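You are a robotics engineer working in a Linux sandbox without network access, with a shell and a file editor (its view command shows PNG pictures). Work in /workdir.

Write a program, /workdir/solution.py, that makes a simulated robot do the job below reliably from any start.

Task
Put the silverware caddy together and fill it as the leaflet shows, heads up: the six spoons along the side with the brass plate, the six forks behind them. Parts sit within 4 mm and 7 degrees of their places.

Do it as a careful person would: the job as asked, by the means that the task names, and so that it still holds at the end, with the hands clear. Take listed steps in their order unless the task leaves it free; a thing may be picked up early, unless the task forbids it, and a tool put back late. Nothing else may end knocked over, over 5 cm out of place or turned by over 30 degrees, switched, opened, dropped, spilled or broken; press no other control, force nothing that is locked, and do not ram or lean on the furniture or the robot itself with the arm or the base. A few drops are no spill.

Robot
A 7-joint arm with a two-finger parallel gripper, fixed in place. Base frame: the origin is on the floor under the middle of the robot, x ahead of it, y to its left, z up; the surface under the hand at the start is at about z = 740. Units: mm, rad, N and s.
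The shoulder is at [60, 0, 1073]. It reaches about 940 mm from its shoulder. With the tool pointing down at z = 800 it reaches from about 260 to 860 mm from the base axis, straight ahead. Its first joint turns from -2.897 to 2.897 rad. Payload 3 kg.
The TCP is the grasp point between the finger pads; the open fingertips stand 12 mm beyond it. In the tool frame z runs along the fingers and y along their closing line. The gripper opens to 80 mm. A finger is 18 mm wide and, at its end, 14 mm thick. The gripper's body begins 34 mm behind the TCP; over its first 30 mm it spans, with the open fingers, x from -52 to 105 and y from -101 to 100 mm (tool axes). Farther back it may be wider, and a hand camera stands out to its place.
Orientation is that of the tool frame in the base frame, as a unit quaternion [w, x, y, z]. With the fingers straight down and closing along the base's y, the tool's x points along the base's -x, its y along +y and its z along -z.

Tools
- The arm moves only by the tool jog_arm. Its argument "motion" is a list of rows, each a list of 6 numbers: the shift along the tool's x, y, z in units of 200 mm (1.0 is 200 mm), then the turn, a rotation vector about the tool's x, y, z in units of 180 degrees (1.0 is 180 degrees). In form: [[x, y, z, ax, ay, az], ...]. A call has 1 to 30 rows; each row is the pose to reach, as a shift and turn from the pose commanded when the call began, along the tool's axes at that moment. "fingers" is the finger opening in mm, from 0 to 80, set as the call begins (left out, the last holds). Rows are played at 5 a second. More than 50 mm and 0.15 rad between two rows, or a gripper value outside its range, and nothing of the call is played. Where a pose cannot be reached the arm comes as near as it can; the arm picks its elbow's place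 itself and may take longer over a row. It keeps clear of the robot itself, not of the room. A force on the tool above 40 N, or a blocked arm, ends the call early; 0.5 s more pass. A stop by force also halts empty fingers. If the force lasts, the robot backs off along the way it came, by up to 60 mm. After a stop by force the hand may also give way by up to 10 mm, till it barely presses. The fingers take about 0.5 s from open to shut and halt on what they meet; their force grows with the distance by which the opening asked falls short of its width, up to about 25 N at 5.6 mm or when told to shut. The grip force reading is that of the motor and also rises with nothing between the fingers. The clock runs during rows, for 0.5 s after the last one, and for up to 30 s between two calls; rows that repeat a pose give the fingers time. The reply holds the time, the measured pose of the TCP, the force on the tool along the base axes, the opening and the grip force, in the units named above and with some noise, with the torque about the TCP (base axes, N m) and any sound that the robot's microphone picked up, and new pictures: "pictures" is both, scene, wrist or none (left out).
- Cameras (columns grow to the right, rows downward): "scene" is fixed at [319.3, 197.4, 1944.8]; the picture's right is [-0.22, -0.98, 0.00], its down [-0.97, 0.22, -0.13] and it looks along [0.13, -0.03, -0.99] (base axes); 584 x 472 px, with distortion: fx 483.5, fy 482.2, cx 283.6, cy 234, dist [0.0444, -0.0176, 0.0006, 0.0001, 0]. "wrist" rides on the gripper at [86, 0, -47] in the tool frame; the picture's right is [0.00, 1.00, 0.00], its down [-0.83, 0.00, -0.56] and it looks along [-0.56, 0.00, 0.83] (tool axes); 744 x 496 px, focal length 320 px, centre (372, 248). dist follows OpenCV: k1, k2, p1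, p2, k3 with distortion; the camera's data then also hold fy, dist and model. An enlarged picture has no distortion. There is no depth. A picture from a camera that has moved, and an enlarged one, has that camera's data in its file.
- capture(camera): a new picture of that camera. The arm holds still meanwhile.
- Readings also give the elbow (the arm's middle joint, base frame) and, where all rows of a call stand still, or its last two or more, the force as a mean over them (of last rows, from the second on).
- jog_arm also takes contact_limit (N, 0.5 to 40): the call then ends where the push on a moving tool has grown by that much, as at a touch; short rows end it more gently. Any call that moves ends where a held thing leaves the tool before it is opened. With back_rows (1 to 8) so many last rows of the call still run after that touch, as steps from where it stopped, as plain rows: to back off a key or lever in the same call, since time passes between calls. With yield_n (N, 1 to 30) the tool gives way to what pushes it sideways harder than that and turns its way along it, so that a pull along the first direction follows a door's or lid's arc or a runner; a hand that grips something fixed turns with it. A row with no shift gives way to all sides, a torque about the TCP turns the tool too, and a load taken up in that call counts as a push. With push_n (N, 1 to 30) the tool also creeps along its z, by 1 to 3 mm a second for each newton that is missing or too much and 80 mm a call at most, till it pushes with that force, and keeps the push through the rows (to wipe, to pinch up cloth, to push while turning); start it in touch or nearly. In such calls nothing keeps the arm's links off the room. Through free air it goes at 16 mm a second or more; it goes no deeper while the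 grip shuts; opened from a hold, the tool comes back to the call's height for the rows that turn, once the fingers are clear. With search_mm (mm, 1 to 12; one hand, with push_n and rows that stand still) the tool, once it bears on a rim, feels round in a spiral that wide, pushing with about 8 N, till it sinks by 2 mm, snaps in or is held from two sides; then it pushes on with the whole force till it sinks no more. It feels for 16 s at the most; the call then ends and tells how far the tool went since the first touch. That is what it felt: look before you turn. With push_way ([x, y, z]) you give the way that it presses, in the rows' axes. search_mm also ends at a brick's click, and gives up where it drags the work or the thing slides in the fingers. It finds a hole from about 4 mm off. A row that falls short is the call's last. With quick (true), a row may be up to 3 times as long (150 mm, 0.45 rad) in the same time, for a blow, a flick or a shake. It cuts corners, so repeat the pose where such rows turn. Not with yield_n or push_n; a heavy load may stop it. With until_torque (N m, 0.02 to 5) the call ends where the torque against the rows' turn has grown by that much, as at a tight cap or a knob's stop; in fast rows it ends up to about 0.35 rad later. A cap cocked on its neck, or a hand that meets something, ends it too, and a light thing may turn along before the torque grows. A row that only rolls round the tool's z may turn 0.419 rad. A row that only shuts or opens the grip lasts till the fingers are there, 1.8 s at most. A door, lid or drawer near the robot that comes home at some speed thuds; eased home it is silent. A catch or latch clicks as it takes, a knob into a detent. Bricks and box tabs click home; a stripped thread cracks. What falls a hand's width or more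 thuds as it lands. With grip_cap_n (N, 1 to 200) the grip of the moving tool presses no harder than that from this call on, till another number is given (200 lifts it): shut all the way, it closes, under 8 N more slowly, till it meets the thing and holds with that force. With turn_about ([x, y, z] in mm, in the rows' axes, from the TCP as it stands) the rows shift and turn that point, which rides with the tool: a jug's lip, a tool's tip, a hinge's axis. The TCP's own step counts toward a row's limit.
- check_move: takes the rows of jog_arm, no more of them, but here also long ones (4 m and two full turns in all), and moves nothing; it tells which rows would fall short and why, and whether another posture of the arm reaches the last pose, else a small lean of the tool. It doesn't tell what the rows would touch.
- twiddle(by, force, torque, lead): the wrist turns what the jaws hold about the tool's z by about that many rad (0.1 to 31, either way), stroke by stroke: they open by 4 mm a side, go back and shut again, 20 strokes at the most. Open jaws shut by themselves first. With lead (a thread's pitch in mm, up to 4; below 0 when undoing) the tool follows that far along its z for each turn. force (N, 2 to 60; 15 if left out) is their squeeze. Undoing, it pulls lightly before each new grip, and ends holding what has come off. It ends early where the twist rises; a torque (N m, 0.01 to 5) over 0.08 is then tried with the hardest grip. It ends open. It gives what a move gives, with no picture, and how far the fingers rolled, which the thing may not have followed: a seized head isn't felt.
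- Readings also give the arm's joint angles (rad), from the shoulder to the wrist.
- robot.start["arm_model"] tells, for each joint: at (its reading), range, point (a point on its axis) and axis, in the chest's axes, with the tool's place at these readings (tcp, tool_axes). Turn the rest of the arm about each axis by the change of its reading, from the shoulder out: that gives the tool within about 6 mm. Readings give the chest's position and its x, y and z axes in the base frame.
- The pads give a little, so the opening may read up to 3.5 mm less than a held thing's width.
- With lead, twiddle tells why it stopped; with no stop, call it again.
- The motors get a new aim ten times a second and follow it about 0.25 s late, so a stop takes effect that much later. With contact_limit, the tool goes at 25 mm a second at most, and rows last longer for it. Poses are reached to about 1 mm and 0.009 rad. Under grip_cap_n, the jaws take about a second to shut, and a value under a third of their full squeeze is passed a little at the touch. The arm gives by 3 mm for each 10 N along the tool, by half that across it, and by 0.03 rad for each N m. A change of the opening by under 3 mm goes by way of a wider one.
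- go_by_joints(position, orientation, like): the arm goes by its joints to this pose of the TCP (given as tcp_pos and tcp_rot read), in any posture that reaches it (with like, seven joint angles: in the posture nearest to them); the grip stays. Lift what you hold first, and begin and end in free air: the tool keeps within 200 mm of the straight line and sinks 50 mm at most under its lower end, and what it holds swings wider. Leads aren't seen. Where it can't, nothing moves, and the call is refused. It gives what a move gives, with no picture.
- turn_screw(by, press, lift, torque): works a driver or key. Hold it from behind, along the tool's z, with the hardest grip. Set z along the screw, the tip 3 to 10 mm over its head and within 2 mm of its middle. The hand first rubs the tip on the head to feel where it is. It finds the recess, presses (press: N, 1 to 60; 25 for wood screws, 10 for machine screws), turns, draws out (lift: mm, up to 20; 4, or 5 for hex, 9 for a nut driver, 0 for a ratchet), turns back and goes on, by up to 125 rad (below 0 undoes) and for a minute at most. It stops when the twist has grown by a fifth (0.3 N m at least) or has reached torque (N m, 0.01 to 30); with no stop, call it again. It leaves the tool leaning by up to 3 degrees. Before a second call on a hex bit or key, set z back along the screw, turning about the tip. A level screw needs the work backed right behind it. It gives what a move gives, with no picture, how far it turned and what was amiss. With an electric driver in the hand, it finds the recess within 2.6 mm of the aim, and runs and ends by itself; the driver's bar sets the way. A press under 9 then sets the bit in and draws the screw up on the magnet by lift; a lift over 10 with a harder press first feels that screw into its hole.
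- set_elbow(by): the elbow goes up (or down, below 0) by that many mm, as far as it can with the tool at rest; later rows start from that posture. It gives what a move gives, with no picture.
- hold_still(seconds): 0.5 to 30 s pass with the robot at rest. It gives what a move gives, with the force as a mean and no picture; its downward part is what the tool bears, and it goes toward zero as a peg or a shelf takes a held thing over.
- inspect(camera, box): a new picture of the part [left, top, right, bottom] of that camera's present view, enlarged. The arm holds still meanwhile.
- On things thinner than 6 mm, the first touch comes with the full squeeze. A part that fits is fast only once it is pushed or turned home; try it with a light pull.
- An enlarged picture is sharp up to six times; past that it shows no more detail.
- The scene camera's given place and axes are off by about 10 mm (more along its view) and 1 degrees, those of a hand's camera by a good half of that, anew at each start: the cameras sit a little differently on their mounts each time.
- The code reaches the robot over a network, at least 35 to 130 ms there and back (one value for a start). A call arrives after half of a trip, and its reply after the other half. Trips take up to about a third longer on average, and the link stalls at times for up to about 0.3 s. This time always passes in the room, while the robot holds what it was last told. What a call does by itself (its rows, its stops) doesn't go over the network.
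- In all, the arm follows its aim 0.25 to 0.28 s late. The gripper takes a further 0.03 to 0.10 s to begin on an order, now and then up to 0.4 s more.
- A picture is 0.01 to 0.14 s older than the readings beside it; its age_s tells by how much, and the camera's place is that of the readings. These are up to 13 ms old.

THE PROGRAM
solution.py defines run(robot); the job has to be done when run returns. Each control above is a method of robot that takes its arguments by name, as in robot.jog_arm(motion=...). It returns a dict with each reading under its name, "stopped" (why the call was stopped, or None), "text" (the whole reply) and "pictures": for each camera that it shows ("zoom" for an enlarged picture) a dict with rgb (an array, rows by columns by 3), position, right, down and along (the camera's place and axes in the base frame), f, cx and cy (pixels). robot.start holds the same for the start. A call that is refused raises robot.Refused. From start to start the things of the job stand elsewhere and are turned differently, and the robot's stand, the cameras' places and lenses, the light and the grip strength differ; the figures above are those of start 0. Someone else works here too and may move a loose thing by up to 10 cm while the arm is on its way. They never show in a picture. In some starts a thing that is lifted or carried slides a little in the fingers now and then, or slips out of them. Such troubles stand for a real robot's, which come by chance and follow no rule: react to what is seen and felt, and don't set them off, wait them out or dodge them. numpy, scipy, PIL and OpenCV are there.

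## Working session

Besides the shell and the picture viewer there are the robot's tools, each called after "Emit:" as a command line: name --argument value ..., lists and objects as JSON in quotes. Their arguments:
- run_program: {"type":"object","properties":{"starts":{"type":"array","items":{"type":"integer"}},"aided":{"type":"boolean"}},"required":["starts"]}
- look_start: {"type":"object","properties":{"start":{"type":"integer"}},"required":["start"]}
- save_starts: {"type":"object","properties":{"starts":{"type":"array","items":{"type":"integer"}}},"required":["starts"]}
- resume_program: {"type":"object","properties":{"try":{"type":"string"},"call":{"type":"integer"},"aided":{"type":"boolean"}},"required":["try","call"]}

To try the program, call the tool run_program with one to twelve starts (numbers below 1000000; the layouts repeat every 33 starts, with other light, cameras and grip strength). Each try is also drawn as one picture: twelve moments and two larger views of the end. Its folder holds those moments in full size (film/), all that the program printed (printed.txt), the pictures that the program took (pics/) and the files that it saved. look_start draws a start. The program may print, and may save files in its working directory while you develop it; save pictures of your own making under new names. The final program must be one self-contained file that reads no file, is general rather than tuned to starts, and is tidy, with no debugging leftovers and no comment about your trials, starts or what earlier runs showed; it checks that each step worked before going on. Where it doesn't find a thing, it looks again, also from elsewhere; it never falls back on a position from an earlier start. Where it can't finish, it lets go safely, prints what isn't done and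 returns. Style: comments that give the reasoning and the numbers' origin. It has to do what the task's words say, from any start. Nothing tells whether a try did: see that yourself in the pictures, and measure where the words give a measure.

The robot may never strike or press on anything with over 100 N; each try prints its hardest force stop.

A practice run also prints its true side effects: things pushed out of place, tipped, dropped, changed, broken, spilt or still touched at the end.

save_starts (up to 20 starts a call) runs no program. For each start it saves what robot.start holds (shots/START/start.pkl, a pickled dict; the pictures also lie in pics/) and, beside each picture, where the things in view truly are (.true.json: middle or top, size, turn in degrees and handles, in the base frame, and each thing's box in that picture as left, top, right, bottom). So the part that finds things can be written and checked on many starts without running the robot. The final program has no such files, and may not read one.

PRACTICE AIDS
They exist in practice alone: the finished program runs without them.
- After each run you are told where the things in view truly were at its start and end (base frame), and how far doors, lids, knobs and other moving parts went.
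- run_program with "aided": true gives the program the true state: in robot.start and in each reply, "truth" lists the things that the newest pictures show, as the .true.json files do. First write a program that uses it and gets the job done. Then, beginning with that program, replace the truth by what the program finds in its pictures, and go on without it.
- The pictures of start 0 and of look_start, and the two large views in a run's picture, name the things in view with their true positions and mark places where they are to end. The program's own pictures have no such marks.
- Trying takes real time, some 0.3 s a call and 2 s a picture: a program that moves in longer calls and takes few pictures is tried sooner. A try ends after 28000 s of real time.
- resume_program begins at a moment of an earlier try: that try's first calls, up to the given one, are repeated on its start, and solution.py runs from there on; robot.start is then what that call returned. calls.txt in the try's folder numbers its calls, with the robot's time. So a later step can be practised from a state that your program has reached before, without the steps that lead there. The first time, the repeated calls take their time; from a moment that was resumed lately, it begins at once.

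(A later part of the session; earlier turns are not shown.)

```bash
cd /workdir; cat src/f_job.py
```

```text
# ---------------------------------------------------------------- the job

SOCKET_TO_RAIL = SOCKET_DEPTH + SHOULDER_HEIGHT + RAIL_THICKNESS

# 90 mm up the tree, an end's tip stays 5 mm short of the gripper's body.
END_GRIPS = [tool_pose([0, 0, 90], yaw) for yaw in (0, 180)]

# A head is taken by its flat faces this far from the handle's end, which keeps
# the gripper's body 5 mm over the tips of the others. There the faces lean
# toward the hollow side by so many degrees, and are so far apart.
HEAD_HEIGHT = {"fork": 167.0, "spoon": 165.0}
HEAD_SLOPE = {"fork": 11.3, "spoon": 3.1}
HEAD_THICKNESS = {"fork": 3.2, "spoon": 7.5}


def head_grips(kind):
    """The tool's two poses on the head of a standing piece, in the piece's frame."""
    return [shift(0, 0.5, HEAD_HEIGHT[kind]) @ turn(x=HEAD_SLOPE[kind]) @ tool_pose([0, 0, 0], yaw) for yaw in (0, 180)]


def handle_grip(along, yaw=180, lean=0.0):
    """The tool's pose on the handle of a lying piece, in the piece's frame; at 180 the camera is over the head."""
    return inverse(LYING) @ low_grip(along, yaw, lean)


def topmost(place):
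    """The highest pose that the tool takes over a place, in the base's frame."""
    kind = place[0]
    if kind in CUTLERY:
        return raised(seat_of(place) @ head_grips(kind)[0], SOCKET_TO_RAIL + 22)
    return raised(seat_of(place) @ (END_GRIPS[0] if kind == "end" else low_grip(0, 0)), 50)


def pulled(x, pull, spread):
    """How a slab moves that is pulled along y at this x, if it bears on the table that far from its middle."""
    return shift(y=pull * spread ** 2 / (spread ** 2 + x ** 2)) @ turn(z=np.degrees(pull * x / (spread ** 2 + x ** 2)))


def ranked(options, merit, least=-np.inf):
    """The options with more than the least merit, the best first."""
    scored = sorted(((merit(option), option) for option in options), key=lambda pair: -pair[0])
    return [option for worth, option in scored if worth > least]


class Job(Hands):
    """The steps of the leaflet."""

    def __init__(self, robot):
        super().__init__(robot)
        self.origin = None      # the base's pose as it was first found
        self.hole = None        # the place where each piece of cutlery is first stood up
        self.mishaps = Trouble, robot.Refused

    def plan_pull(self):
        """Where along the base to pull, and how far along its y, if some place on it is beyond the arm's reach."""
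        arm, base = self.arm, self.base
        farthest = min(PLACES, key=lambda place: arm.slack(base.pose @ topmost(place)))
        lacking = 12 - arm.slack(base.pose @ topmost(farthest))
        print("lacking", lacking, farthest)  #DBG
        if lacking < 0:
            return None
        inward = np.sign(carry(inverse(base.pose), arm.shoulder)[1])
        for side in (-1, 1):
            self.take_in(self.look_at(carry(base.pose, [side * 130, inward * 100, 0]), 340.0))
        ends = [self.find_again(thing) for thing in list(self.loose) if thing.kind == "end"]
        points = np.vstack([self.obstacles(base)] + [Thing("holder", end.pose).points for end in ends])

        def harmless(x, pull):
            # It bears somewhere between evenly and on its corners alone.
            poses = [base.pose @ pulled(x, pull, spread) for spread in (95, 175)]
            return all(gap(np.array([[BASE.low, BASE.high]]), pose, points) > 6
                       and norm((pose - self.origin)[:3, 3]) < 45
                       and abs(wrap(heading(pose[:3, 0]) - heading(self.origin[:3, 0]))) < 25 for pose in poses)

        options = itertools.product(np.arange(min(lacking + 4, 25), 3, -4), np.sign(farthest[1]) * np.array([90, 45, 0]))
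        return next(((x, inward * pull) for pull, x in options
                     if harmless(x, inward * pull) and self.hook(x, inward) is not None), None)

    def hook(self, x, inward):
        """The tool's pose with the fingertips down behind the base, or None if the arm is too short for that.

        Past 30 degrees of lean the gripper's body would rest on the base.
        """
        point = carry(self.base.pose, [x, -inward * (BASE.high[1] + 24), 2])
        poses = [tool_pose(point, self.arm.bearing(point), lean) for lean in range(0, 31, 5)]
        return next((pose for pose in poses if self.room([pose, raised(pose, 30)], 3, slack=5.0) > 2), None)

    def draw_near(self):
        """Slide the base in until all of it is in reach, but by under 5 cm and 30 degrees; it takes some 15 N."""
        if self.origin is None:
            self.origin = self.base.pose
        while plan := self.plan_pull():
            x, pull = plan
            hook, way = self.hook(x, np.sign(pull)), np.sign(pull) * self.base.pose[:3, 1]
            self.travel(raised(hook, 30), opening=3)
            if self.arm.touch(hook, stride=3.0) or not self.arm.touch(shift(*22 * way) @ hook):
                raise Trouble("the base was not felt where it was seen")
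            print("pull", x, pull, carry(inverse(self.base.pose), self.arm.pose[:3, 3]))  #DBG
            self.base = None
            self.arm.move(shift(*abs(pull) * way) @ self.arm.aim, stride=2.0)
            print("pulled", self.arm.reading["contact_force"], self.arm.pose[:3, 3] - self.arm.aim[:3, 3])  #DBG
            self.arm.move(shift(*-6 * way) @ self.arm.aim)
            self.arm.move(self.within_reach(raised(self.arm.aim, 150)))
            self.calibrate()

    def fetch(self, place, awkward=lambda thing: False):
        """Choose a loose part for the place, the handiest and nearest, and measure it afresh."""
        kind, point = place[0], carry(self.base.pose, seat_of(place)[:3, 3])
        if self.arm.twisted():
            self.rest()
        for _ in HOLES_X:
            things = self.search(kind)
            thing = self.find_again(min(things, key=lambda thing: (awkward(thing), norm(thing.middle - point))))
            # From afar a fork may have passed for a spoon.
            if thing.kind == kind:
                return thing
        raise Trouble(f"what looked like a {kind} is none")

    def choose(self, thing, place, grips, opening, penalty=lambda grip: 0.0):
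        """The grip, and the way round in its seat, that leave the hand the most room at both ends of the trip."""
        def poses_of(option):
            grip, seat = option
            return [thing.pose @ grip, self.base.pose @ seat @ grip]

        def merit(option):
            poses = poses_of(option)
            room = self.room(poses + [raised(pose, 50) for pose in poses], opening, thing)
            # More than 5 mm of room is no better; then the hand should turn little.
            return min(room, 5) - penalty(option[0]) - sum(abs(self.arm.swivel(pose) - 20) for pose in poses) / 500

        options = itertools.product(grips, [seat_of(place) @ turn(z=way) for way in (0, 180)])
        best = self.first_in_reach(ranked(options, merit, -3), poses_of)
        if best is None:
            raise Trouble(f"there is no room for the hand at the {thing.kind}")
        print("choose", merit(best), best[0][:3, 3], *map(self.arm.swivel, poses_of(best)))  #DBG
        return best

    def fit_end(self, place):
        end = self.fetch(place)
        grip, seat = self.choose(end, place, END_GRIPS, 40)
        self.grasp(end, grip, 40, 12)
        if not any(holder.overlaps(Thing("holder", end.pose)) for holder in self.holders):
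            self.holders.append(Thing("holder", end.pose))
        self.arm.move(raised(self.arm.aim, TENON + 12), stride=6.0, picture=True)
        self.measure_held()
        # Held by its tip alone, it would swing at every touch.
        if carry(self.held.pose, [0, 0, 90])[2] > 10:
            self.let_down(end.pose)
            raise Trouble("the end slid down between the fingers")
        self.insert(seat, TENON)
        self.release(50)
        self.confirm(place)

    def fit_rail(self, place):
        rail = self.fetch(place)
        # Off the middle the hand keeps clear of the ends, but the rail's weight then twists at the grip.
        grips = [low_grip(x, yaw) for x in range(-99, 100, 11) for yaw in (0, 180)]
        grip, seat = self.choose(rail, place, grips, 42, lambda grip: abs(grip[0, 3]) / 50)
        self.grasp(rail, grip, 42, 30)
        self.vacated.append(rail)
        self.arm.move(raised(self.arm.aim, 30), stride=10.0)
        self.insert(seat, PEG_TOP - SHOULDER_HEIGHT)
        self.release(50)
        self.confirm(place)

    def confirm(self, place):
        """See that a part is in its place."""
        thing = Thing(place[0], self.base.pose @ seat_of(place))
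        view = self.look_at(thing.middle, 260.0, None, 28, 0)
        before = thing.pose  #DBG
        share, _ = fit([view], thing, (1, 1, 0, 0, 0, 0.3), others=self.caddy(), reaches=(3, 2))
        print("confirm", place, share, (thing.pose - before)[:3, 3])  #DBG
        if share < 0.5:
            raise Trouble(f"the {thing.kind} is not to be seen in its place")
        self.fitted.append(place)

    # ------------------------------------------------------------ cutlery

    def staging(self, kind, hole, grip):
        """How well a level hand can stand a piece in this hole, and the piece's pose on the base for that.

        The hand comes from the piece's hollow side, so turning the piece in
        its hole chooses the hand's direction.
        """
        def merit(seat):
            goal = self.base.pose @ seat @ grip
            room = self.room([raised(goal, height) for height in (10, 50, SOCKET_TO_RAIL + 15)], 24)
            return min(room, 8) + min(self.arm.offline(goal), 350) / 50

        seat = max((seat_of((kind, *hole[1:])) @ turn(z=angle) for angle in range(0, 360, 8)), key=merit)
        return merit(seat), seat

    def choose_hole(self):
        """The corner hole that suits a level hand best; of equals, the nearest."""
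        def merit(hole):
            radius = self.arm.radius(carry(self.base.pose, seat_of(hole)[:3, 3]))
            return self.staging(hole[0], hole, handle_grip(90))[0] - radius / 100

        return max((hole for hole in HOLES if abs(hole[1]) == max(HOLES_X)), key=merit)

    def lifting_grip(self, piece, but=None):
        """The grip with which a lying piece can be stood up, or None if it lies out of reach for that.

        The fingers have to stay above the rail, so they go on the top of the
        handle; and the camera has to end up on top, so it is over the head.
        """
        for along, lean in ((90, 10), (90, 0), (85, 0)):
            pose = piece.pose @ handle_grip(along, lean=lean)
            if self.room([pose, raised(pose, 40)], 24, but or piece) > 1:
                return handle_grip(along, lean=lean)
        return None

    def spots(self, piece):
        """Where on cleared table the piece could lie and be taken up properly; the least change first."""
        spots = []
        for old in self.vacated:
            along = heading(old.pose[:3, 0 if old.kind == "rail" else 2])
            for way in (along, along + 180):
                end = np.append(old.middle[:2], self.table + HANDLE_RADIUS) - 95 * direction(way)
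                spots.append(Thing(piece.kind, lying_pose(end, way)))
        outline, points = np.array([[piece.shape.low, piece.shape.high]]), self.obstacles(piece)
        spots = [spot for spot in spots
                 if gap(outline, spot.pose, points) > 10 and self.lifting_grip(spot, piece) is not None]
        # Last come those at which the last joint is near its end.
        return sorted(spots, key=lambda spot: (
            self.arm.swivel(spot.pose @ handle_grip(90)) > 205,
            norm(spot.middle - piece.middle) + angle_between(spot.pose[:3, 2], piece.pose[:3, 2])))

    def bring_near(self, piece):
        """Lay a piece down on a place that has been cleared, where the hand can take it up properly.

        The hand reaches farther when it leans outward and takes the handle
        near its end. If the piece lies across that way, the hand comes askew,
        and the fingers turn the piece as they shut. Toward the camera it can
        lean by 20 degrees before that nears the table, away from it by 40.
        """
        def merit(option):
            along, yaw, lean, skew = option
            pose = askew(piece.pose @ handle_grip(along, yaw, lean), skew)
            room = self.room([pose, raised(pose, 40)], 24 + 0.65 * abs(skew), piece, slack=3.0)
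            ease = 2 * min(room, 2.5) + min(self.arm.slack(pose), 12) / 4
            return -np.inf if room < 0 else ease + along / 60 - abs(lean) / 30 - abs(skew) / 25

        def poses_of(plan):
            (along, yaw, lean, skew), spot = plan
            grip = handle_grip(along, yaw, lean)
            return [askew(piece.pose @ grip, skew), spot.pose @ grip]

        def plans(options, spots):
            for option in options:
                grip = handle_grip(*option[:3])
                yield from itertools.islice(((option, spot) for spot in spots if self.room(
                    [spot.pose @ grip, raised(spot.pose @ grip, 40)], 24, piece) > 2), 1)

        options = itertools.product((80, 50, 20, 10), (0, 180), (0, 10, 20, -15, -30, -40), (0, -20, 20, -40, 40))
        plan = self.first_in_reach(plans(ranked(options, merit), self.spots(piece)), poses_of)
        if plan is None:
            raise Trouble(f"the {piece.kind} cannot be brought within reach")
        (along, yaw, lean, skew), spot = plan
        print("bring near", piece.middle, "to", spot.middle, along, yaw, lean, skew)  #DBG
        self.grasp(piece, handle_grip(along, yaw, lean), 24 + 0.65 * abs(skew), 2 * HANDLE_RADIUS, skew)
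        self.arm.move(raised(self.arm.aim, 25), stride=10.0)
        return self.find_again(self.set_down(spot.pose))

    def stand_up(self, place):
        """Take a lying piece by its handle and stand it in the hole that serves for this."""
        kind = place[0]
        piece = self.fetch(place, lambda thing: self.lifting_grip(thing) is None)
        grip = self.lifting_grip(piece)
        if grip is None or not self.can_visit(piece.pose @ grip):
            piece = self.bring_near(piece)
            grip = self.lifting_grip(piece)
        if grip is None:
            raise Trouble(f"there is no room for the hand at the {kind}")
        _, seat = self.staging(kind, self.hole, grip)
        print("stand", kind, piece.middle, grip[:3, 3], heading(seat[:3, 0]))  #DBG
        self.arm.raise_elbow()
        self.grasp(piece, grip, 24, 2 * HANDLE_RADIUS)
        self.vacated.append(piece)
        self.arm.move(raised(self.arm.aim, 25), stride=10.0)
        # The fingers stop 5 mm over the rail, with the handle's end well inside its socket.
        self.insert(seat, SOCKET_TO_RAIL, lambda: max(93 - carry(inverse(self.held.pose), [0, 0, 6])[2], 1),
                    -70 * (self.base.pose @ seat)[:3, 1])
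        self.staged = kind, seat
        self.release(40)

    def examine_staged(self):
        """See the kind and the turn of the piece that was stood up; one that has fallen may have lain face down."""
        piece = self.caddy()[-1]
        point = carry(piece.pose, [0, 0, 130])
        views = [self.look_at(point, 150.0, self.arm.bearing(point) + turned, 38, 12) for turned in (-40, 40)]
        if {shows_handle(view, piece.pose, self.caddy()) for view in views} - {None} == {False}:
            self.staged = None
            raise Trouble(f"the {piece.kind} does not stand in its hole")
        kind, angle = identify(views, piece, self.caddy()[:-1])
        self.staged = kind, self.staged[1] @ turn(z=angle)
        return self.caddy()[-1]

    def move_over(self):
        """Take the piece that was stood up by its head, and set it in its place facing the brass."""
        arm, piece = self.arm, self.examine_staged()
        place = next((place for place in self.to_do() if place[0] == piece.kind), None)
        if place is None:
            raise Trouble(f"there is no place left for a {piece.kind}")
        seat = seat_of(place)

        def poses_of(grip):
            return [piece.pose @ grip, self.base.pose @ seat @ grip]

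        def merit(grip):
            return -max(abs(arm.swivel(pose) - np.mean(arm.SWIVEL)) for pose in poses_of(grip))

        grip = self.first_in_reach(ranked(head_grips(piece.kind), merit), poses_of)
        self.grasp(piece, grip, 34, HEAD_THICKNESS[piece.kind] + 2)
        print("pinch", merit(grip), arm.reading["contact_force"], arm.reading["torque"], np.degrees(arm.reading["joint angles"]).round())  #DBG
        self.staged = None
        arm.move(raised(arm.aim, SOCKET_TO_RAIL + 22), stride=8.0)
        self.lower_into(seat)
        self.fitted.append(place)
        self.release(45, 14)
        self.take_stock([place])
        if place not in self.fitted:
            raise Trouble(f"the {piece.kind} is not to be seen in its place")

    def lower_into(self, seat):
        """Lower a piece that hangs by its head, measuring it midway between two holes on the row's empty side."""
        self.insert(seat, SOCKET_TO_RAIL, lambda: 1.0, 22 * np.sign(self.hole[1]) * self.base.pose[:3, 0])

    # ------------------------------------------------------------ the whole

    def to_do(self):
        """The places that lack their part, in the order in which they get it.

        Each row is filled toward the hole where pieces are stood up, so that
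        the hand finds that corner free; the hole itself has to come last.
        """
        places = [place for place in PLACES if place not in self.fitted]
        if self.hole and all(place[0] in CUTLERY for place in places):
            places.sort(key=lambda place: (place == self.hole, place[0] != "fork", -abs(place[1] - self.hole[1])))
        return places

    def step(self):
        """Do the next thing that the state of the caddy calls for."""
        place = self.to_do()[0]
        if self.base is None:
            self.calibrate()
        elif place[0] == "end":
            if not self.fitted:
                self.draw_near()
            self.fit_end(place)
        elif place[0] == "rail":
            self.fit_rail(place)
        elif self.hole is None:
            self.hole = self.choose_hole()
        elif self.staged:
            self.move_over()
        else:
            self.stand_up(place)

    def empty_hand(self):
        """Put whatever is still held back where it was taken from, and draw the hand back."""
        arm = self.arm
        arm.play([arm.aim] * 2)
        if not self.held or arm.opening < EMPTY:
            self.release(40)
        elif self.held.kind in CUTLERY and self.taken.pose[2, 2] > 0.9:
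            seat = inverse(self.base.pose) @ self.taken.pose
            self.lower_into(seat)
            self.staged = self.held.kind, seat
            self.release(45, 14)
        else:
            arm.move(self.within_reach(raised(arm.aim, 25)), stride=8.0)
            self.set_down(self.taken.pose)

    def recover(self):
        """After any trouble, get back to an empty hand and a true idea of the caddy."""
        self.empty_hand()
        self.rest()
        if self.base:
            self.check_base()
        # A piece that slips may fall into a hole.
        if self.hole and not self.staged:
            self.take_stock([hole for hole in HOLES if hole not in self.fitted])

    def work(self):
        """Take step after step; a step that fails is tried afresh, till eight in a row have failed."""
        failures, troubled = 0, False
        while self.to_do() and failures < 8:
            done = len(self.fitted)
            try:
                if troubled:
                    self.recover()
                troubled = False
                self.step()
            except self.mishaps as trouble:
                print(f"Trouble: {trouble}.")
                self.debug_trouble()  #DBG
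                failures, troubled = failures + 1, True
            if len(self.fitted) > done:
                failures = 0
                self.debug_fitted()  #DBG

    def leave(self):
        """Let go of anything still held, take a last look at the caddy and draw the hand back."""
        try:
            if self.held:
                self.empty_hand()
            if self.hole:
                self.take_stock(HOLES)
            self.rest()
        except self.mishaps as trouble:
            print(f"Trouble: {trouble}.")
            # A part that cannot be put back is lowered till it bears, so that it does not fall.
            if self.held:
                self.arm.play(between(self.arm.aim, raised(self.arm.aim, self.table - self.arm.aim[2, 3]), 4.0),
                              contact_limit=3.0)
            self.arm.play([self.arm.aim] * 3, fingers=float(min(self.arm.opening + 12, 80)))
            self.arm.play(between(self.arm.aim, self.within_reach(self.arm.aim @ shift(z=-80)), 15.0))


def run(robot):
    job = Job(robot)
    job.work()
    job.leave()
    for kind, x, y in job.to_do():
        print(f"Not done: the {kind} at x = {x:.0f}, y = {y:.0f} on the base.")
    if not job.to_do():
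        print("The caddy is built and filled.")
```

```bash
cd /workdir; cat src/b_see.py
```

```text
# ---------------------------------------------------------------- seeing

# The hand camera in the tool frame as the robot's data give it. It really sits
# up to a centimetre and a degree from there, which calibrate() measures.
NOMINAL_MOUNT = shift(86, 0, -47) @ turn(y=-34.1) @ turn(z=90)

# Added to colour values before a logarithm, so that the grain of nearly black
# pixels does not pass for colour.
BLACK_LEVEL = 12.0


class View:
    """One picture, with the pose that the tool and the fingers had in it."""

    def __init__(self, picture, tool, opening, mount, table):
        self.rgb = np.asarray(picture["rgb"], np.float32)
        self.size = np.array(self.rgb.shape[1::-1])
        self.focal = picture["f"]
        # The given centre counts from the picture's corner, arrays from the first pixel's middle.
        self.centre = np.array([picture["cx"], picture["cy"]]) - 0.5
        self.tool, self.mount, self.table = tool, mount, table
        outline = (0, 13), (15, 13), (28, -20), (28, -40), (0, -40)
        self.fingers = Shape([Solid([(x, way * (opening / 2 + y), z) for x in (-11, 11) for y, z in outline],
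                                    spacing=50) for way in (-1, 1)])

    @property
    def camera(self):
        return self.tool @ self.mount

    def project(self, points):
        local = carry(inverse(self.camera), points)
        return local[..., :2] / np.maximum(local[..., 2:], 1e-3) * self.focal + self.centre

    def onto(self, pixels, height):
        """The points at that height which these pixels show."""
        flat = (np.asarray(pixels, float) - self.centre) / self.focal
        rays = np.concatenate([flat, np.ones_like(flat[..., :1])], -1) @ self.camera[:3, :3].T
        eye = self.camera[:3, 3]
        return eye + rays * (height - eye[2]) / np.minimum(rays[..., 2:], -1e-3)

    def shows(self, points, others=(), border=3):
        """Which points are in the picture, and behind neither a finger nor one of the others."""
        pixels = self.project(points)
        shown = ((pixels > border) & (pixels < self.size - 1 - border)).all(-1)
        eye = self.camera[:3, 3]
        for pose, shape in [(self.tool, self.fingers)] + [(other.pose, other.shape) for other in others]:
            back = inverse(pose)
            if shape.box.entry(carry(back, eye), carry(back, points[shown]), 1.5).min(initial=1) <= 0.97:
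                for solid in shape.solids:
                    shown[shown] = solid.entry(carry(back, eye), carry(back, points[shown]), 1.5) > 0.97
        return shown

    def distance(self, thing, others=()):
        """How far off a thing is, as the plain camera would have to be; inf if part of it is hidden."""
        if self.shows(thing.points, others).mean() < 0.9:
            return np.inf
        return norm(thing.middle - self.camera[:3, 3]) * 320 / self.focal

    def colours(self, pixels):
        where = np.moveaxis(pixels[..., ::-1], -1, 0)
        return np.stack([map_coordinates(self.rgb[..., c], where, order=1, mode="nearest")
                         for c in range(3)], -1)

    def tint(self, colour):
        """For each pixel, how much it has of that colour."""
        return np.log(cv2.GaussianBlur(self.rgb, (0, 0), 0.8) + BLACK_LEVEL) @ colour.astype(np.float32)

    def table_tint(self, colour):
        """The tint of the table, which is the bluest large surface in this brown room."""
        coarse = self.rgb[::8, ::8].reshape(-1, 3)
        bright = coarse[coarse[:, 2] >= np.percentile(coarse[:, 2], 80)]
        return np.log(np.median(bright, 0) + BLACK_LEVEL) @ colour


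def find_edges(view, pixels, normals, colour, reach):
    """Search along the normals for the step from a colour to its surroundings.

    Without a colour any step will do. Gives its offset in pixels and its
    contrast, as a logarithmic ratio; 0 where there is no step.
    """
    steps = np.arange(-reach - 2, reach + 2.1, 0.5)
    line = pixels[:, None] + normals[:, None] * steps[:, None]
    along = normals[:, None, ::-1] * [1, -1]
    profile = sum(view.colours(line + k * along) for k in (-1, 0, 1)) / 3
    logs = np.log(profile + BLACK_LEVEL)
    slope = norm(profile[:, 1:-5] + profile[:, 2:-4] - profile[:, 4:-2] - profile[:, 5:-1])
    contrast = logs[:, :-6] - logs[:, 6:]
    likeness = 1.0
    if colour is None:
        contrast = norm(contrast) / np.sqrt(3)
    else:
        contrast = (contrast @ np.atleast_2d(colour).T).max(-1, initial=0)
        # A neighbour's edge may be the stronger one, but it has another hue on its inner side.
        hue = logs[:, :-6] @ WOOD
        likeness = 1 / (1 + ((hue - np.median(hue[:, 0])) / 0.25) ** 2)
    # The contrast helps to choose the edge, but it peaks on the dark side of
    # it; the slope of the plain values places it without that bias.
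    chosen = (slope * np.minimum(contrast, 1.0) * likeness).argmax(1)
    near = abs(np.arange(slope.shape[1]) - chosen[:, None]) <= 2
    best = np.clip((slope * near).argmax(1), 1, slope.shape[1] - 2)
    rows = np.arange(len(pixels))
    before, peak, after = (slope[rows, best + k] for k in (-1, 0, 1))
    between = np.clip((before - after) / np.minimum(before - 2 * peak + after, -1e-6), -1, 1) / 4
    return steps[3:-3][best] + between, contrast[rows, best] * (peak >= np.maximum(before, after))


def contour(view, solid, pose):
    """Points and tangents, in the base frame, of a solid's outline in this view."""
    sight = carry(inverse(pose), view.camera[:3, 3]) - solid.points
    on_outline = (sight * solid.first).sum(1) * (sight * solid.second).sum(1) < 0
    return carry(pose, solid.points[on_outline]), solid.tangents[on_outline] @ pose[:3, :3].T


def edge_normals(view, points, tangents):
    """Pixels of points on an edge, and the edge's normal in the picture there."""
    pixels = view.project(points)
    along = view.project(points + 0.1 * tangents) - pixels
    return pixels, along[:, ::-1] * [1, -1] / np.maximum(norm(along), 1e-9)[:, None]


def measure_edges(view, thing, others, reach, close=False):
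    """Compare the edges that a thing should show with the picture.

    For each point of its coloured outline and of its rims: the point, how its
    pixel moves along the edge's normal per mm, the offset in pixels of the
    edge that was found, and whether one was found at all. From close by, paint
    pales toward its outline but steel is clear, so any step on any lump counts.
    """
    back, eye = inverse(thing.pose), view.camera[:3, 3]
    coloured = [solid for solid in thing.shape.solids if close or solid.colour is not None]
    groups = []
    for solid in coloured:
        points, tangents = contour(view, solid, thing.pose)
        keep = view.shows(points, others)
        for other in thing.shape.solids:
            # A lump of the same colour spoils the outline even from behind.
            if other is not solid:
                alike = other.colour is solid.colour
                entry = other.entry(carry(back, eye), carry(back, points), -0.5 if not alike else 0.3 if close else 1.0)
                keep &= entry > (1e9 if alike else 0.97)
        groups.append((points[keep], tangents[keep], solid))
    # Rims repeat, so they may only take part once the outline has the thing nearly in place.
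    if len(thing.shape.rims) and reach <= 4 and carry(back, eye)[2] > thing.shape.high[2]:
        points = carry(thing.pose, thing.shape.rims[:, 0])
        keep = view.shows(points, others)
        groups.append((points[keep], thing.shape.rims[keep, 1] @ thing.pose[:3, :3].T, None))

    found = [(np.zeros((0, 3)), np.zeros((0, 3)), np.zeros(0), np.zeros(0, bool))]
    for points, tangents, solid in groups:
        if not len(points):
            continue
        pixels, normals = edge_normals(view, points, tangents)
        if solid is None:
            offsets, contrast = find_edges(view, pixels, normals, None, min(reach, 2.5))
        else:
            inward = carry(thing.pose, solid.corners.mean(0)) - points
            inward -= tangents * (inward * tangents).sum(1)[:, None]
            normals *= -np.sign(((view.project(points + 0.01 * inward) - pixels) * normals).sum(1))[:, None]
            offsets, contrast = find_edges(view, pixels, normals, None if close else solid.colour, reach)
        rate = np.stack([((view.project(points + 0.01 * axis) - pixels) * normals).sum(1)
                         for axis in np.eye(3)], 1) / 0.01
        # 0.1 is a step of a tenth in brightness or colour, well over the grain.
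        found.append((points, rate, offsets, contrast > 0.1))
    return [np.concatenate(column) for column in zip(*found)]


# How far a fit may move a thing: mm along and degrees about the axes of a frame.
FLAT = (30, 30, 0, 0, 0, 15)


def fit(views, thing, freedom=FLAT, frame=None, others=(), reaches=(10, 6, 3, 2), mount_freedom=None, close=False):
    """Move a thing until its edges lie on those in the pictures.

    Gives the share of its visible edges that then match, and their number.
    The thing turns about its middle unless a frame is given. With
    mount_freedom the camera's place on the hand is fitted along with it.
    """
    frame = shift(*thing.middle) if frame is None else frame
    spread = np.concatenate([freedom, np.zeros(6) if mount_freedom is None else mount_freedom]).astype(float)
    free = spread > 0
    moved = np.zeros(12)
    others = [other for other in others if other is not thing and norm(other.middle - thing.middle) < 400]
    for reach in reaches:
        rows, offsets = [], []
        for view in views:
            points, rate, offset, found = measure_edges(view, thing, others, reach, close)
            parts = []
            for sign, axes in ((1, frame), (-1, view.camera)):
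                local, push = carry(inverse(axes), points[found]), sign * rate[found] @ axes[:3, :3]
                parts += [push, np.radians(np.cross(local, push))]
            rows.append(np.hstack(parts)[:, free])
            offsets.append(offset[found])
        rows, offsets = np.vstack(rows), np.concatenate(offsets)
        step = np.zeros(12)
        # Least squares with Cauchy weights that narrow, so that edges of other things drop out.
        for scale in np.geomspace(reach, max(reach / 5, 0.4), 8):
            weight = 1 / (1 + ((offsets - rows @ step[free]) / scale) ** 2)
            normal = rows.T @ (rows * weight[:, None]) + np.diag(spread[free] ** -2)
            step[free] = np.linalg.solve(normal, rows.T @ (offsets * weight) - moved[free] / spread[free] ** 2)
        moved += step
        thing.pose = frame @ twist(step[:6]) @ inverse(frame) @ thing.pose
        for view in views:
            view.mount = view.mount @ twist(step[6:])
    return agreement(views, thing, others, close)


def agreement(views, thing, others=(), close=False):
    """Share of a thing's visible edge points with an edge within 1.5 pixels, and their number."""
    hits = []
    for view in views:
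        _, _, offsets, found = measure_edges(view, thing, others, 2.5, close)
        hits.append(found & (abs(offsets) < 1.5))
    hits = np.concatenate(hits)
    return (hits.mean() if len(hits) else 0.0), len(hits)


def find_bars(view, colour, height, length, width, least):
    """Places and headings of flat bars of a colour, clearest first.

    The picture is laid out on the level of the bars. A bar has to stand out
    from a strip on each of its four sides by the given least contrast, which
    keeps shadows, the floor and the table's edge from passing for one.
    """
    cell = width / 7 if width < 50 else 5.0
    count = int(900 / cell)
    origin = view.onto(view.centre - [0, 70], height)
    axis = (np.arange(count) - count / 2) * cell
    grid = origin + np.stack(np.broadcast_arrays(axis[None], axis[:, None], 0), -1)
    pixels = view.project(grid).astype(np.float32)
    flat = cv2.remap(view.tint(colour), pixels[..., 0], pixels[..., 1], cv2.INTER_LINEAR)
    known = view.shows(grid.reshape(-1, 3)).reshape(count, count).astype(np.float32)
    long, wide, strip = round(length / cell) | 1, round(width / cell) | 1, 3

    def mean(values, weights, size):
        share = cv2.blur(weights, size)
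        return np.where(share > 0.3, cv2.blur(values, size) / np.maximum(share, 0.3), np.nan)

    def step(strips, extent, way, axis):
        inner, outer = (np.roll(strips, way * ((extent + k * strip) // 2), axis) for k in (-1, 1))
        return inner - outer

    best = np.zeros((count, count), np.float32)
    best_heading = np.zeros_like(best)
    for angle in np.arange(0, 180, min(4, 45 * width / length)):
        matrix = cv2.getRotationMatrix2D((count / 2, count / 2), angle, 1)
        layers = [cv2.warpAffine(image, matrix, (count, count)) for image in (flat * known, known)]
        lengthwise, crosswise = mean(*layers, (long, strip)), mean(*layers, (strip, wide))
        sides = np.minimum(*(step(lengthwise, wide, way, 0) for way in (-1, 1)))
        # A tip that is out of sight counts for the least contrast.
        tips = sum(np.nan_to_num(step(crosswise, long, way, 1), nan=least) for way in (-1, 1))
        score = np.nan_to_num((2 * sides + tips) / 4 * (sides > least / 2))
        score = cv2.warpAffine(score, matrix, (count, count), flags=cv2.WARP_INVERSE_MAP | cv2.INTER_LINEAR)
        best_heading[score > best] = angle
        best = np.maximum(best, score)

    bars = []
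    while best.max() > least and len(bars) < 14:
        cell_at = np.unravel_index(best.argmax(), best.shape)
        pose = shift(*grid[cell_at]) @ turn(z=best_heading[cell_at])
        bars.append(pose)
        local = abs(carry(inverse(pose), grid))
        best[(local[..., 0] < length) & (local[..., 1] < width * 0.9)] = 0
    return bars


def best_fit(views, kind, poses, freedom=FLAT, others=(), reaches=(8, 5, 3, 2), enough=0.85):
    """Fit a part from each first guess in turn; the best result and its agreement."""
    best, best_share = None, -1.0
    for pose in poses:
        thing = Thing(kind, pose)
        share, count = fit(views, thing, freedom, others=others, reaches=reaches)
        share *= count >= 25
        if share > best_share:
            best, best_share = thing, share
        if share >= enough:
            break
    return best, best_share


def distinct(scored):
    """From pairs of agreement and thing, the things, best first and none twice."""
    things = []
    for _, thing in sorted(scored, key=lambda pair: -pair[0]):
        if not any(thing.overlaps(other) for other in things):
            things.append(thing)
    return things


def find_long_part(view, kind, others=(), doubt=0):
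    """Bases or rails lying at a height known to within the doubt, best match first.

    The long sides of a bar are easy to match, but its short ones are easily
    taken for a neighbour's. So it is slid along its length until the holes
    match too.
    """
    shape = SHAPES[kind]
    length, width, height = shape.high - shape.low
    colour = shape.solids[0].colour
    found = []
    for bar in find_bars(view, colour, view.table + height, length, width, 0.25)[:3]:
        guesses = []
        for rise in np.arange(-doubt, doubt + 1, 6):
            thing = Thing(kind, bar @ shift(z=rise - shape.high[2]))
            fit([view], thing, (0, 30, 0, 0, 0, 15), thing.pose, others, reaches=(12, 6))
            guesses += [thing.pose @ shift(x) for x in np.arange(-36, 37, 3)]
        guesses.sort(key=lambda pose: -agreement([view], Thing(kind, pose), others)[0])
        freedom = (5, 5, 8, 1, 1, 2) if doubt else FLAT
        thing, share = best_fit([view], kind, guesses[:3], freedom, others, reaches=(4, 3, 2))
        if share > 0.7:
            thing.distance = view.distance(thing, others)
            found.append((share, thing))
            if kind == "base":
                break
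    return distinct(found)


def find_ends(view, others=()):
    """Ends that stand in a holder or lie on the table.

    From straight above an end is a thin strip that gives its place only roughly.
    """
    green = (view.tint(GREEN) > view.table_tint(GREEN) + 0.13).astype(np.uint8)
    green = cv2.morphologyEx(green, cv2.MORPH_OPEN, np.ones((3, 3)))
    for other in others:
        if other.kind == "end":
            green[cv2.dilate(silhouette(view, other.pose), np.ones((7, 7))) > 0] = 0
    # Seen from above, the pegs cut the strip in three.
    _, labels, stats, centres = cv2.connectedComponentsWithStats(
        cv2.morphologyEx(green, cv2.MORPH_CLOSE, np.ones((11, 11))))
    centroid = np.array([0, 0, 36.0])       # of the end's green face
    found = []
    for blob in np.flatnonzero(stats[:, cv2.CC_STAT_AREA] > 300)[1:]:
        mask = labels == blob

        def overlap(pose):
            drawn = silhouette(view, pose) > 0
            return np.count_nonzero(mask & drawn) / np.count_nonzero(mask | drawn)

        standing = shift(*view.onto(centres[blob], view.table + HOLDER_HEIGHT + centroid[2]))
        lying = shift(*view.onto(centres[blob], view.table + 6))
        guesses = ([standing @ turn(z=a) @ shift(*-centroid) for a in range(0, 180, 10)]
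                   + [lying @ turn(z=a) @ turn(x=90) @ shift(*-centroid) for a in range(0, 360, 15)])
        guesses.sort(key=overlap, reverse=True)
        if overlap(guesses[0]) < 0.35:
            continue
        thing, share = best_fit([view], "end", guesses[:5], others=others, reaches=(14, 10, 6, 4, 3, 2), enough=0.8)
        thing.scores = np.array([share, overlap(guesses[0]), overlap(thing.pose)])  #DBG
        if share > 0.7 and overlap(thing.pose) > 0.6:
            thing.distance = view.distance(thing, others)
        else:
            thing.pose = guesses[0]
        found.append((share, thing))
    return distinct(found)


def silhouette(view, pose):
    """The pixels that the green body of an end at this pose covers."""
    drawn = np.zeros(view.rgb.shape[:2], np.uint8)
    for solid in END.solids:
        if solid.colour is not None:
            pixels = np.clip(view.project(carry(pose, solid.corners)), -5000, 5000)
            cv2.fillConvexPoly(drawn, cv2.convexHull(pixels.round().astype(np.int32)), 1)
    return drawn


def lying_pose(point, angle):
    """Cutlery lying hollow side up, with its handle's end at the point and its head toward the angle."""
    return shift(*point) @ turn(z=angle - 90) @ turn(x=-90)


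def find_cutlery(view, others=()):
    """Forks and spoons lying on the table."""
    found = []
    for bar in find_bars(view, RED, view.table + HANDLE_RADIUS, HANDLE_LENGTH, 2 * HANDLE_RADIUS, 0.35):
        way = heading(bar[:3, 0])
        thing = Thing("fork", lying_pose(carry(bar, [-HANDLE_LENGTH / 2, 0, 0]), way))
        share, count = fit([view], thing, frame=shift(*bar[:3, 3]), others=others, reaches=(6, 4, 3, 2))
        if share < 0.7 or count < 60:
            continue
        # A handle looks alike from both ends; the steel tells where the head is, and of what kind.
        about = shift(*carry(thing.pose, [0, 0, HANDLE_LENGTH / 2]))
        poses = thing.pose, about @ turn(z=180) @ inverse(about) @ thing.pose
        thing = max((Thing(kind, pose) for kind in CUTLERY for pose in poses),
                    key=lambda piece: steel_edges(view, piece, others))
        thing.distance = view.distance(thing, others)
        found.append(thing)
    return found


def steel_edges(view, piece, others):
    """How clearly the picture shows the sides of this piece's ferrule, neck and head, each from 0 to 1, summed.

    The head counts only up to its widest part, since tines blur into the table.
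    """
    points, tangents = map(np.vstack, zip(*(contour(view, solid, piece.pose) for solid in piece.shape.solids[1:])))
    keep = view.shows(points, others) & (abs(tangents @ piece.pose[:3, 2]) > 0.6)
    offsets, contrast = find_edges(view, *edge_normals(view, points, tangents), None, 2.5)
    clear, along = np.minimum(contrast / 0.3, 1) * (abs(offsets) < 1.8), carry(inverse(piece.pose), points)[:, 2]
    stretches = [keep & (low < along) & (along < high) for low, high in ((94, 108), (108, 129), (133, 160))]
    # A hidden stretch counts for something between bare table and steel.
    return sum(clear[stretch].mean() if stretch.sum() > 3 else 0.25 for stretch in stretches)


def shows_handle(view, seat, others):
    """Whether a handle sticks out of the rail over this seat; None if the picture cannot tell."""
    sight = carry(inverse(seat), view.camera[:3, 3]) - [0, 0, 86]
    points = carry(seat, [HANDLE_RADIUS * direction(heading(sight)) + z * UP for z in range(80, 92, 2)])
    others = [other for other in others if norm(other.pose[:3, 3] - seat[:3, 3]) > 5]
    # From nearly straight above, the ferrule covers the paint.
    if angle_between(sight, UP) < 25 or not view.shows(points, others).all():
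        return None
    # The paint gives 0.45 to 1, wood and slate at most 0.15.
    return bool(np.median(np.log(view.colours(view.project(points)) + BLACK_LEVEL) @ CRIMSON) > 0.3)


def identify(views, piece, others):
    """The true kind of a piece that stands in the caddy, and how far it is turned from the pose given."""
    # It may lean by 3 degrees about the point midway between socket and rail.
    pivot, handle = piece.pose @ shift(z=45), Thing("handle", piece.pose)
    fit(views, handle, (1.5, 1.5, 0, 2, 2, 0), pivot, others, (6, 4, 3, 2), close=True)

    def likelihood(option):
        guess = Thing(option[0], handle.pose @ turn(z=option[1]))
        fit(views, guess, (0.3, 0.3, 0, 0.7, 0.7, 5), pivot, others, (4, 3, 2), close=True)
        share, _ = agreement(views, Thing(guess.kind + " head", guess.pose), others, close=True)
        scores[option] = round(float(share), 2)  #DBG
        # A wrong head matches some 0.3 worse; a near tie goes to what was expected.
        return share + 0.1 * (option == (piece.kind, 0))

    scores = {}  #DBG
    best = max(itertools.product(CUTLERY, range(-180, 180, 20)), key=likelihood)
    print("identify", piece.kind, best, scores[piece.kind, 0], sorted([(s, o) for o, s in scores.items() if o[0] != best[0] or abs(wrap(o[1] - best[1])) > 30])[-1], scores[best])  #DBG
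    return best
```

```bash
cd /workdir; cat dev/t32.py; echo ------; cat dev/t31.py; echo ------; cat dev/off.py; echo ------; cat dev/lay.py; echo -----; cat dev/rep.py; echo ----; cat dev/sub.py; cat dev/build.sh; cat dev/wrap.py; cat dev/main.py
```

```text
exec(open('/workdir/dev/off.py').read())
import re,ast
S=np.array([60,0,1073.])
def swing(pose):
    s=carry(inverse(pose),S); phi=wrap(heading(s)-59)+59; pc=np.clip(phi,-117,207)
    d=s-(88*direction(pc)-207*UP); D=norm(d)
    al=np.degrees(np.arccos(min(1,(392.8**2+D*D-326.6**2)/(2*392.8*D))))+12.1
    return phi,719-D,np.degrees(np.arcsin(np.clip(d@direction(pc+90)/D/np.sin(np.radians(al)),-1,1)))
rows=[]
for f in sorted(glob.glob('runs/0[23]*/calls.log')):
    if int(f[5:8])<22: continue
    for l in open(f):
        m=re.search(r'^(\d+) jog_arm \d+ (\{.*?\}) -> \S+ (\[.*?\]) (\[.*?\])',l)
        if not m: continue
        T=tpose(dict(tcp_pos=ast.literal_eval(m[3]),tcp_rot=ast.literal_eval(m[4])))
        if is_level(T): continue
        J=re.search(r' J (\[.*?\])',l); oor=re.search(r"out of reach.*?'(row .*?)'",l.replace("can': ","can"))
        p,sl,sw=swing(T)
        if abs(sw)>1 or oor: rows.append((abs(sw),p,sl,f[5:17],m[1],m[2][:20],J and J[1],oor and oor[1][:110]))
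rows.sort(key=lambda r:-r[0])
print(len(rows),sum(r[-1] is not None for r in rows))
seen=set()
for r in rows:
    k=(r[3],round(r[1]/3),round(r[2]/20))
    if k not in seen and (r[0]>22 or r[-1]): seen.add(k); print('%.0f phi %.0f slack %.0f'%r[:3],*r[3:])
------
exec(open('/workdir/dev/off.py').read())
run='032_start51'; ims=[]
for n in (360,416,492,540,619):
    v=loadview(run,n); caddy=v.things[:v.ncaddy]; held=inverse(v.tool)@v.load[0].pose; out=[]
    for slide,swing in [(s,0) for s in (-12,-8,-4,0,4,8)]+[(0,21),(6,21),(0,12),(0,-12)]:
        t=Thing('spoon',shift(z=-slide)@v.tool@turn(y=swing)@held)
        fit([v],t,(2,.6,4,2,4,.5),v.tool,caddy,(8,5,3,2),close=True)
        pts,rate,off,found=measure_edges(v,t,caddy,2.5,close=True)
        hits,tel=found&(abs(off)<1.5),1-(rate@v.tool[:3,1]/norm(rate))**2
        ch=inverse(v.tool)@t.pose@inverse(held)
        out.append('%d/%d: %.2f %.2f n%d x%.1f z%.1f a%.0f'%(slide,swing,hits.mean(),hits@tel/tel.sum(),len(hits),ch[0,3],ch[2,3],rotation_vector(ch)[1]))
        if n in(360,619) and (slide,swing) in((-4,0),(0,21)):
            im=draw(v,[],1)
            for p,h in zip(v.project(pts),hits): cv2.circle(im,tuple(p.round().astype(int).tolist()),2,(0,255,0) if h else (255,0,0),-1)
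            ims.append(im[:,170:700])
    print(n,*out,sep='\n   ')
v=loadview(run,351); w=loadview(run,352); ims.append(draw(v,w.things,3)[300:796,850:1380]); v=loadview(run,609); w=loadview(run,610); ims.append(draw(v,w.things,2)[150:646,480:1010])
sheet(ims,3)
------
# offline helpers: loads the source parts into one namespace
import glob,pickle,sys,time
import numpy as np
for f in sorted(glob.glob('/workdir/src/*.py')): exec(compile(open(f).read(),f,'exec'))
np.set_printoptions(precision=2,suppress=True,linewidth=170)
def tpose(r):
    w,x,y,z=r['tcp_rot']; T=shift(*r['tcp_pos']); T[:3,:3]=Rotation.from_quat([x,y,z,w]).as_matrix(); return T
def loadlog(run): return pickle.load(open(f'/workdir/runs/{run}/log.pkl','rb'))
def wviews(L,mount=None): return [View(r['pictures']['wrist'],tpose(r),r['width'],NOMINAL_MOUNT if mount is None else mount,740) for r in L if 'tcp_pos' in r and 'wrist' in r.get('pictures',{})]
def alltruth(L):
    d={}
    for r in L:
        t=r.get('truth',[]); t=t['things'] if isinstance(t,dict) else t
        for x in t: d[(x['name'],tuple(x['centre']))]=x
    return list(d.values())
def draw(view,things,scale=1,label=None):
    im=cv2.resize(np.clip(view.rgb,0,255).astype(np.uint8),None,fx=scale,fy=scale,interpolation=cv2.INTER_CUBIC)
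    for t in things:
        P=[contour(view,s,t.pose)[0] for s in t.shape.solids]+[carry(t.pose,t.shape.rims[:,0])]
        col={'fork':(0,255,255),'spoon':(255,0,255)}.get(t.kind,(255,255,0))
        for p in view.project(np.vstack(P)):
            if abs(p).max()<3000: cv2.circle(im,tuple(int(round(v*16)) for v in (p+.5)*scale-.5),8,col,-1,cv2.LINE_AA,4)
    if label: cv2.putText(im,label,(4,14),0,.5,(0,255,0),1)
    return im
def sheet(ims,cols,name='/workdir/dev/m.png',scale=1):
    h=max(i.shape[0] for i in ims); w=max(i.shape[1] for i in ims)
    W=np.zeros((h*((len(ims)+cols-1)//cols),w*cols,3),np.uint8)
    for k,i in enumerate(ims): W[(k//cols)*h:(k//cols)*h+i.shape[0],(k%cols)*w:(k%cols)*w+i.shape[1]]=i
    cv2.imwrite(name,cv2.resize(W,None,fx=scale,fy=scale,interpolation=cv2.INTER_AREA)[...,::-1])
def loadview(run,n):
    d=pickle.load(open(f'/workdir/runs/{run}/views/{int(n):04d}.pkl','rb'))
    v=View(dict(d['picture'],rgb=cv2.imdecode(d['png'],1)[...,::-1]),d['tool'],d['opening'],d['mount'],d['table'])
    v.opening=d["opening"]; v.ncaddy=d.get("ncaddy",5); v.things=[Thing(*t) for t in d["things"]]; v.load=[Thing(*t) for t in d['load']]; v.truth=d['truth']; v.n=int(n); return v
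def viewlist(run): return sorted(int(f[-8:-4]) for f in glob.glob(f'/workdir/runs/{run}/views/*.pkl'))
------
exec(open('/workdir/dev/off.py').read())
import json
class Fake:
    Refused=KeyboardInterrupt
    def __init__(s,st): s.start=st
def layout(S):
    st=pickle.load(open(f'/workdir/shots/{S}/start.pkl','rb')); T={}
    for f in glob.glob(f'/workdir/shots/{S}/**/*.true.json',recursive=True):
        t=json.load(open(f)); t=t['things'] if isinstance(t,dict) else t
        for x in t: T[(x['name'],tuple(x['centre']))]=x
    j=Job(Fake(st))
    for x in T.values():
        k=x['name'].split()[-1]; c=np.array(x['centre'],float)
        if k=='base': j.base=Thing(k,shift(*c+[0,0,13])@turn(z=x['yaw']))
        elif k=='end': j.loose.append(Thing(k,shift(*c-[0,0,52])@turn(z=x['yaw'])))
        elif k=='rail': j.loose.append(Thing(k,shift(*c-[0,0,6])@turn(z=x['yaw'])))
        elif k in CUTLERY: j.loose.append(Thing(k,lying_pose(np.append(c[:2],747.5)-direction(x['yaw']+90)*(95 if k=='fork' else 92.5),x['yaw']+90)))
    return j
if __name__=='__main__' and len(sys.argv)==1:
    ims=[]
    for S in range(22):
        j=layout(S); a=j.arm; b=a.bearing(j.base.middle); K=inverse(shift(*a.shoulder)@turn(z=b))
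        im=np.full((270,500,3),255,np.uint8); P=lambda p:tuple((np.array([250,400])-carry(K,p)[[1,0]]*0.38).astype(int).tolist())
        for r in (747,790,853): cv2.circle(im,(250,400),int(r*.38),(200,200,200))
        for t in j.things():
            for s in t.shape.solids: cv2.fillConvexPoly(im,cv2.convexHull(np.array([P(p) for p in carry(t.pose,s.corners)])),{'fork':(0,150,150),'spoon':(200,0,200),'base':(60,60,60),'end':(0,150,0),'rail':(200,150,50)}[t.kind])
        cv2.putText(im,str(S),(4,14),0,.5,(255,0,0)); ims.append(im)
        print(S,[sum(t.kind==k for t in j.loose) for k in ('end','rail','fork','spoon')],'base r %.0f yaw %.0f'%(a.radius(j.base.middle),wrap(heading(j.base.pose[:3,1])-b)),'handle r',sorted(int(a.radius(carry(t.pose,[0,0,20]))) for t in j.loose if t.kind in CUTLERY)[-3:],'shoulder z %.0f'%a.shoulder[2])
    sheet(ims,4,scale=0.7)
-----
import sys,re,glob
W=int(sys.argv[2]) if len(sys.argv)>2 else 170; N=int(sys.argv[3]) if len(sys.argv)>3 else 8
for d in sorted(glob.glob(f'/workdir/runs/{sys.argv[1]}_start*'),key=lambda s:int(s.split('start')[1])):
    L=open(d+'/out.txt').read().splitlines(); F=[l for l in L if 'FITTED' in l]
    print('==',d.split('/')[-1],len(F),'fitted',sum('] search' in l for l in L),'searches',L[-1].split(']')[0] if L else '')
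    n=0
    for i,l in enumerate(L):
        show='Trouble' in l or 'Traceback' in l or '] NOTE' in l
        m=re.search(r'held (\w+) (\d+) (\S+) .*\[(.*?)\]$',l.strip())
        if m and (max(abs(float(x)) for x in m[4].split())>4.5 or float(m[3])<0.55): show=True
        m=re.search(r'spy \w+ off \[(.*?)\]',l)
        if show:
            n+=1
            if n<=N: print('   ',l[:W])
    if n>N: print('    ...',n-N,'more')
----
def sub(p,a,b):
    p='/workdir/src/'+p if '/' not in p else p
    s=open(p).read(); assert s.count(a)==1,(p,a,s.count(a)); open(p,'w').write(s.replace(a,b))
def between(p,a,z,b):
    "replace from the start of a up to the start of z"
    p='/workdir/src/'+p if '/' not in p else p
    s=open(p).read(); assert s.count(a)==1,(p,a,s.count(a)); i=s.index(a); j=s.index(z,i+1) if z else len(s); open(p,'w').write(s[:i]+b+s[j:])
#!/bin/bash
# dev/build.sh [experiment.py]  : dev build;  dev/build.sh final : the clean program
cd /workdir
if [ "$1" = final ]; then cat src/*.py | grep -v '#DBG' > solution.py
else cat src/*.py dev/wrap.py ${1:-dev/main.py} > solution.py; fi
python3 -m py_compile solution.py && wc -l solution.py; rm -rf __pycache__


# ======== dev wrapper ========
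import pickle, builtins, os, traceback, time as _time
np.set_printoptions(precision=2, suppress=True, linewidth=200)
_out = open('out.txt', 'w'); _state = {'n': 0, 't': 0}
def print(*a, **k):
    builtins.print('[%d %.0fs]' % (_state['n'], _state['t']), *[round(float(x), 2) if isinstance(x, (float, np.floating)) else x for x in a], file=_out, flush=True)
class Proxy:
    def __init__(s, robot): s._r = robot; s.start = robot.start; s.Refused = robot.Refused; s.log = open('calls.log', 'w'); s.truth = None
    def __getattr__(s, name):
        f = getattr(s._r, name)
        def call(**kw):
            job = _state.get('job'); spy = job is not None and _state.get('spy') and job.held and name == 'jog_arm' and 'fingers' not in kw and len(kw['motion']) > 2
            if spy: kw['pictures'] = 'wrist'
            r = f(**kw); _state['n'] += 1; _state['t'] = r.get('time', _state['t'])
            if 'truth' in r: s.truth = r['truth']
            builtins.print(_state['n'], name, len(kw.get('motion', [])), {k: v for k, v in kw.items() if k != 'motion'}, '->', r.get('time'), r.get('tcp_pos'), r.get('tcp_rot'), 'F', r.get('mean force', r.get('contact_force')), 'T', r.get('torque'), 'w', r.get('width'), r.get('grip_force'), 'J', np.degrees(r.get('joint angles', [])).round(), (r.get('stopped') or '')[:70], {k: v for k, v in r.items() if k not in _KNOWN} or '', file=s.log, flush=True)
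            if spy and 'truth' in r:
                w, x, y, z = r['tcp_rot']; T = shift(*r['tcp_pos']); T[:3, :3] = Rotation.from_quat([x, y, z, w]).as_matrix(); t = Thing(job.held.kind, T @ job.held.pose)
                L = sorted(truth_near(s, t.kind, t.middle, 300), key=lambda e: norm(e[1] - t.middle))
                if L: print('   spy', t.kind, 'off', (T[:3, :3].T @ (L[0][1] - t.middle)).round(0), 'tilt', L[0][3], round(angle_between(t.pose[:3, 2], UP)), 'yaw', L[0][2], round(heading(t.pose[:3, 0])), 'w', r['width'])
            return r
        return call
_KNOWN={'stopped','text','time','tcp_pos','tcp_rot','contact_force','mean force','torque','width','grip_force','joint angles','elbow',"joints allow a turn about the tool's z of",'chest position','chest axes','pictures','truth'}
_view = Bench.last_view
def _logged_view(self):
    v = _view(self); picture = self.arm.reading['pictures']['wrist']
    os.makedirs('views', exist_ok=True)
    pickle.dump(dict(picture={k: picture[k] for k in ('f', 'cx', 'cy')}, png=cv2.imencode('.png', np.asarray(picture['rgb'])[..., ::-1])[1], tool=v.tool, opening=self.arm.opening, mount=self.mount, table=self.table, ncaddy=len(self.caddy()),
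                     things=[(t.kind, t.pose) for t in self.things()], load=[(t.kind, t.pose) for t in ([Thing(self.held.kind, self.arm.pose @ self.held.pose)] if self.held else [])], truth=self.arm.robot.truth), open('views/%04d.pkl' % _state['n'], 'wb'))
    return v
Bench.last_view = _logged_view
def _pack(x):
    if isinstance(x, Thing): return ('THING', dict(x.__dict__))
    if isinstance(x, list): return [_pack(y) for y in x]
    return x
def _unpack(x):
    if isinstance(x, tuple) and x and isinstance(x[0], str) and x[0] == 'THING':
        t = Thing.__new__(Thing); t.__dict__.update(x[1]); return t
    if isinstance(x, list): return [_unpack(y) for y in x]
    return x
def checkpoint(job):
    os.makedirs('state', exist_ok=True)
    d = {k: _pack(v) for k, v in job.__dict__.items() if k != 'arm'}
    pickle.dump((d, job.arm.aim, job.arm.shoulder, _state['n'], job.arm.robot.start['pictures']['wrist']), open('state/%04d.pkl' % _state['n'], 'wb')); print('checkpoint')
def restore(cls, robot, path):
    d, aim, shoulder, n, pic = pickle.load(open(path, 'rb'))
    robot.start = dict(robot.start); robot.start.setdefault('arm_model', {'point': [0, [60, 0, 0]]}); robot.start['pictures'] = {'wrist': pic}
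    job = cls(robot); job.__dict__.update({k: _unpack(v) for k, v in d.items()}); job.arm.aim = aim; job.arm.shoulder = shoulder; _state['n'] = n
    return job
def truth_near(robot, name, point, radius=120):
    t = robot.truth or []; t = t['things'] if isinstance(t, dict) else t
    return [(x['name'].split()[-1], x['centre'], x['yaw'], x['tilt']) for x in t if name in x['name'] and norm(np.array(x['centre']) - point) < radius]
def _trouble(self):
    try:
        self.arm.play([self.arm.aim], picture=True); self.last_view()
        k = self.held.kind if self.held else self.to_do()[0][0]
        print('   truth', truth_near(self.arm.robot, k, self.arm.pose[:3, 3], 250), 'tcp', self.arm.pose[:3, 3])
    except Exception: print(traceback.format_exc())
def _fitted(self):
    t = self.caddy()[-1]
    print('FITTED', self.fitted[-1], truth_near(self.arm.robot, t.kind, t.middle, 25), t.middle, heading(self.base.pose[:3, 0]), 'real %.0f cpu %.0f' % (_time.time() - _t0, _time.process_time()))
Job.debug_trouble = _trouble; Job.debug_fitted = _fitted
_run = run; _Job = Job
def run(robot):
    global _t0, Job; _t0 = _time.time()
    robot = Proxy(robot); b = _Job(robot); _state.update(job=b, spy='truth' in robot.start); Job = lambda r: b
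    try:
        _run(robot)
        builtins.print('left:', b.to_do(), 't', _state['t'])
    except Exception: print(traceback.format_exc()); builtins.print('EXC')
```

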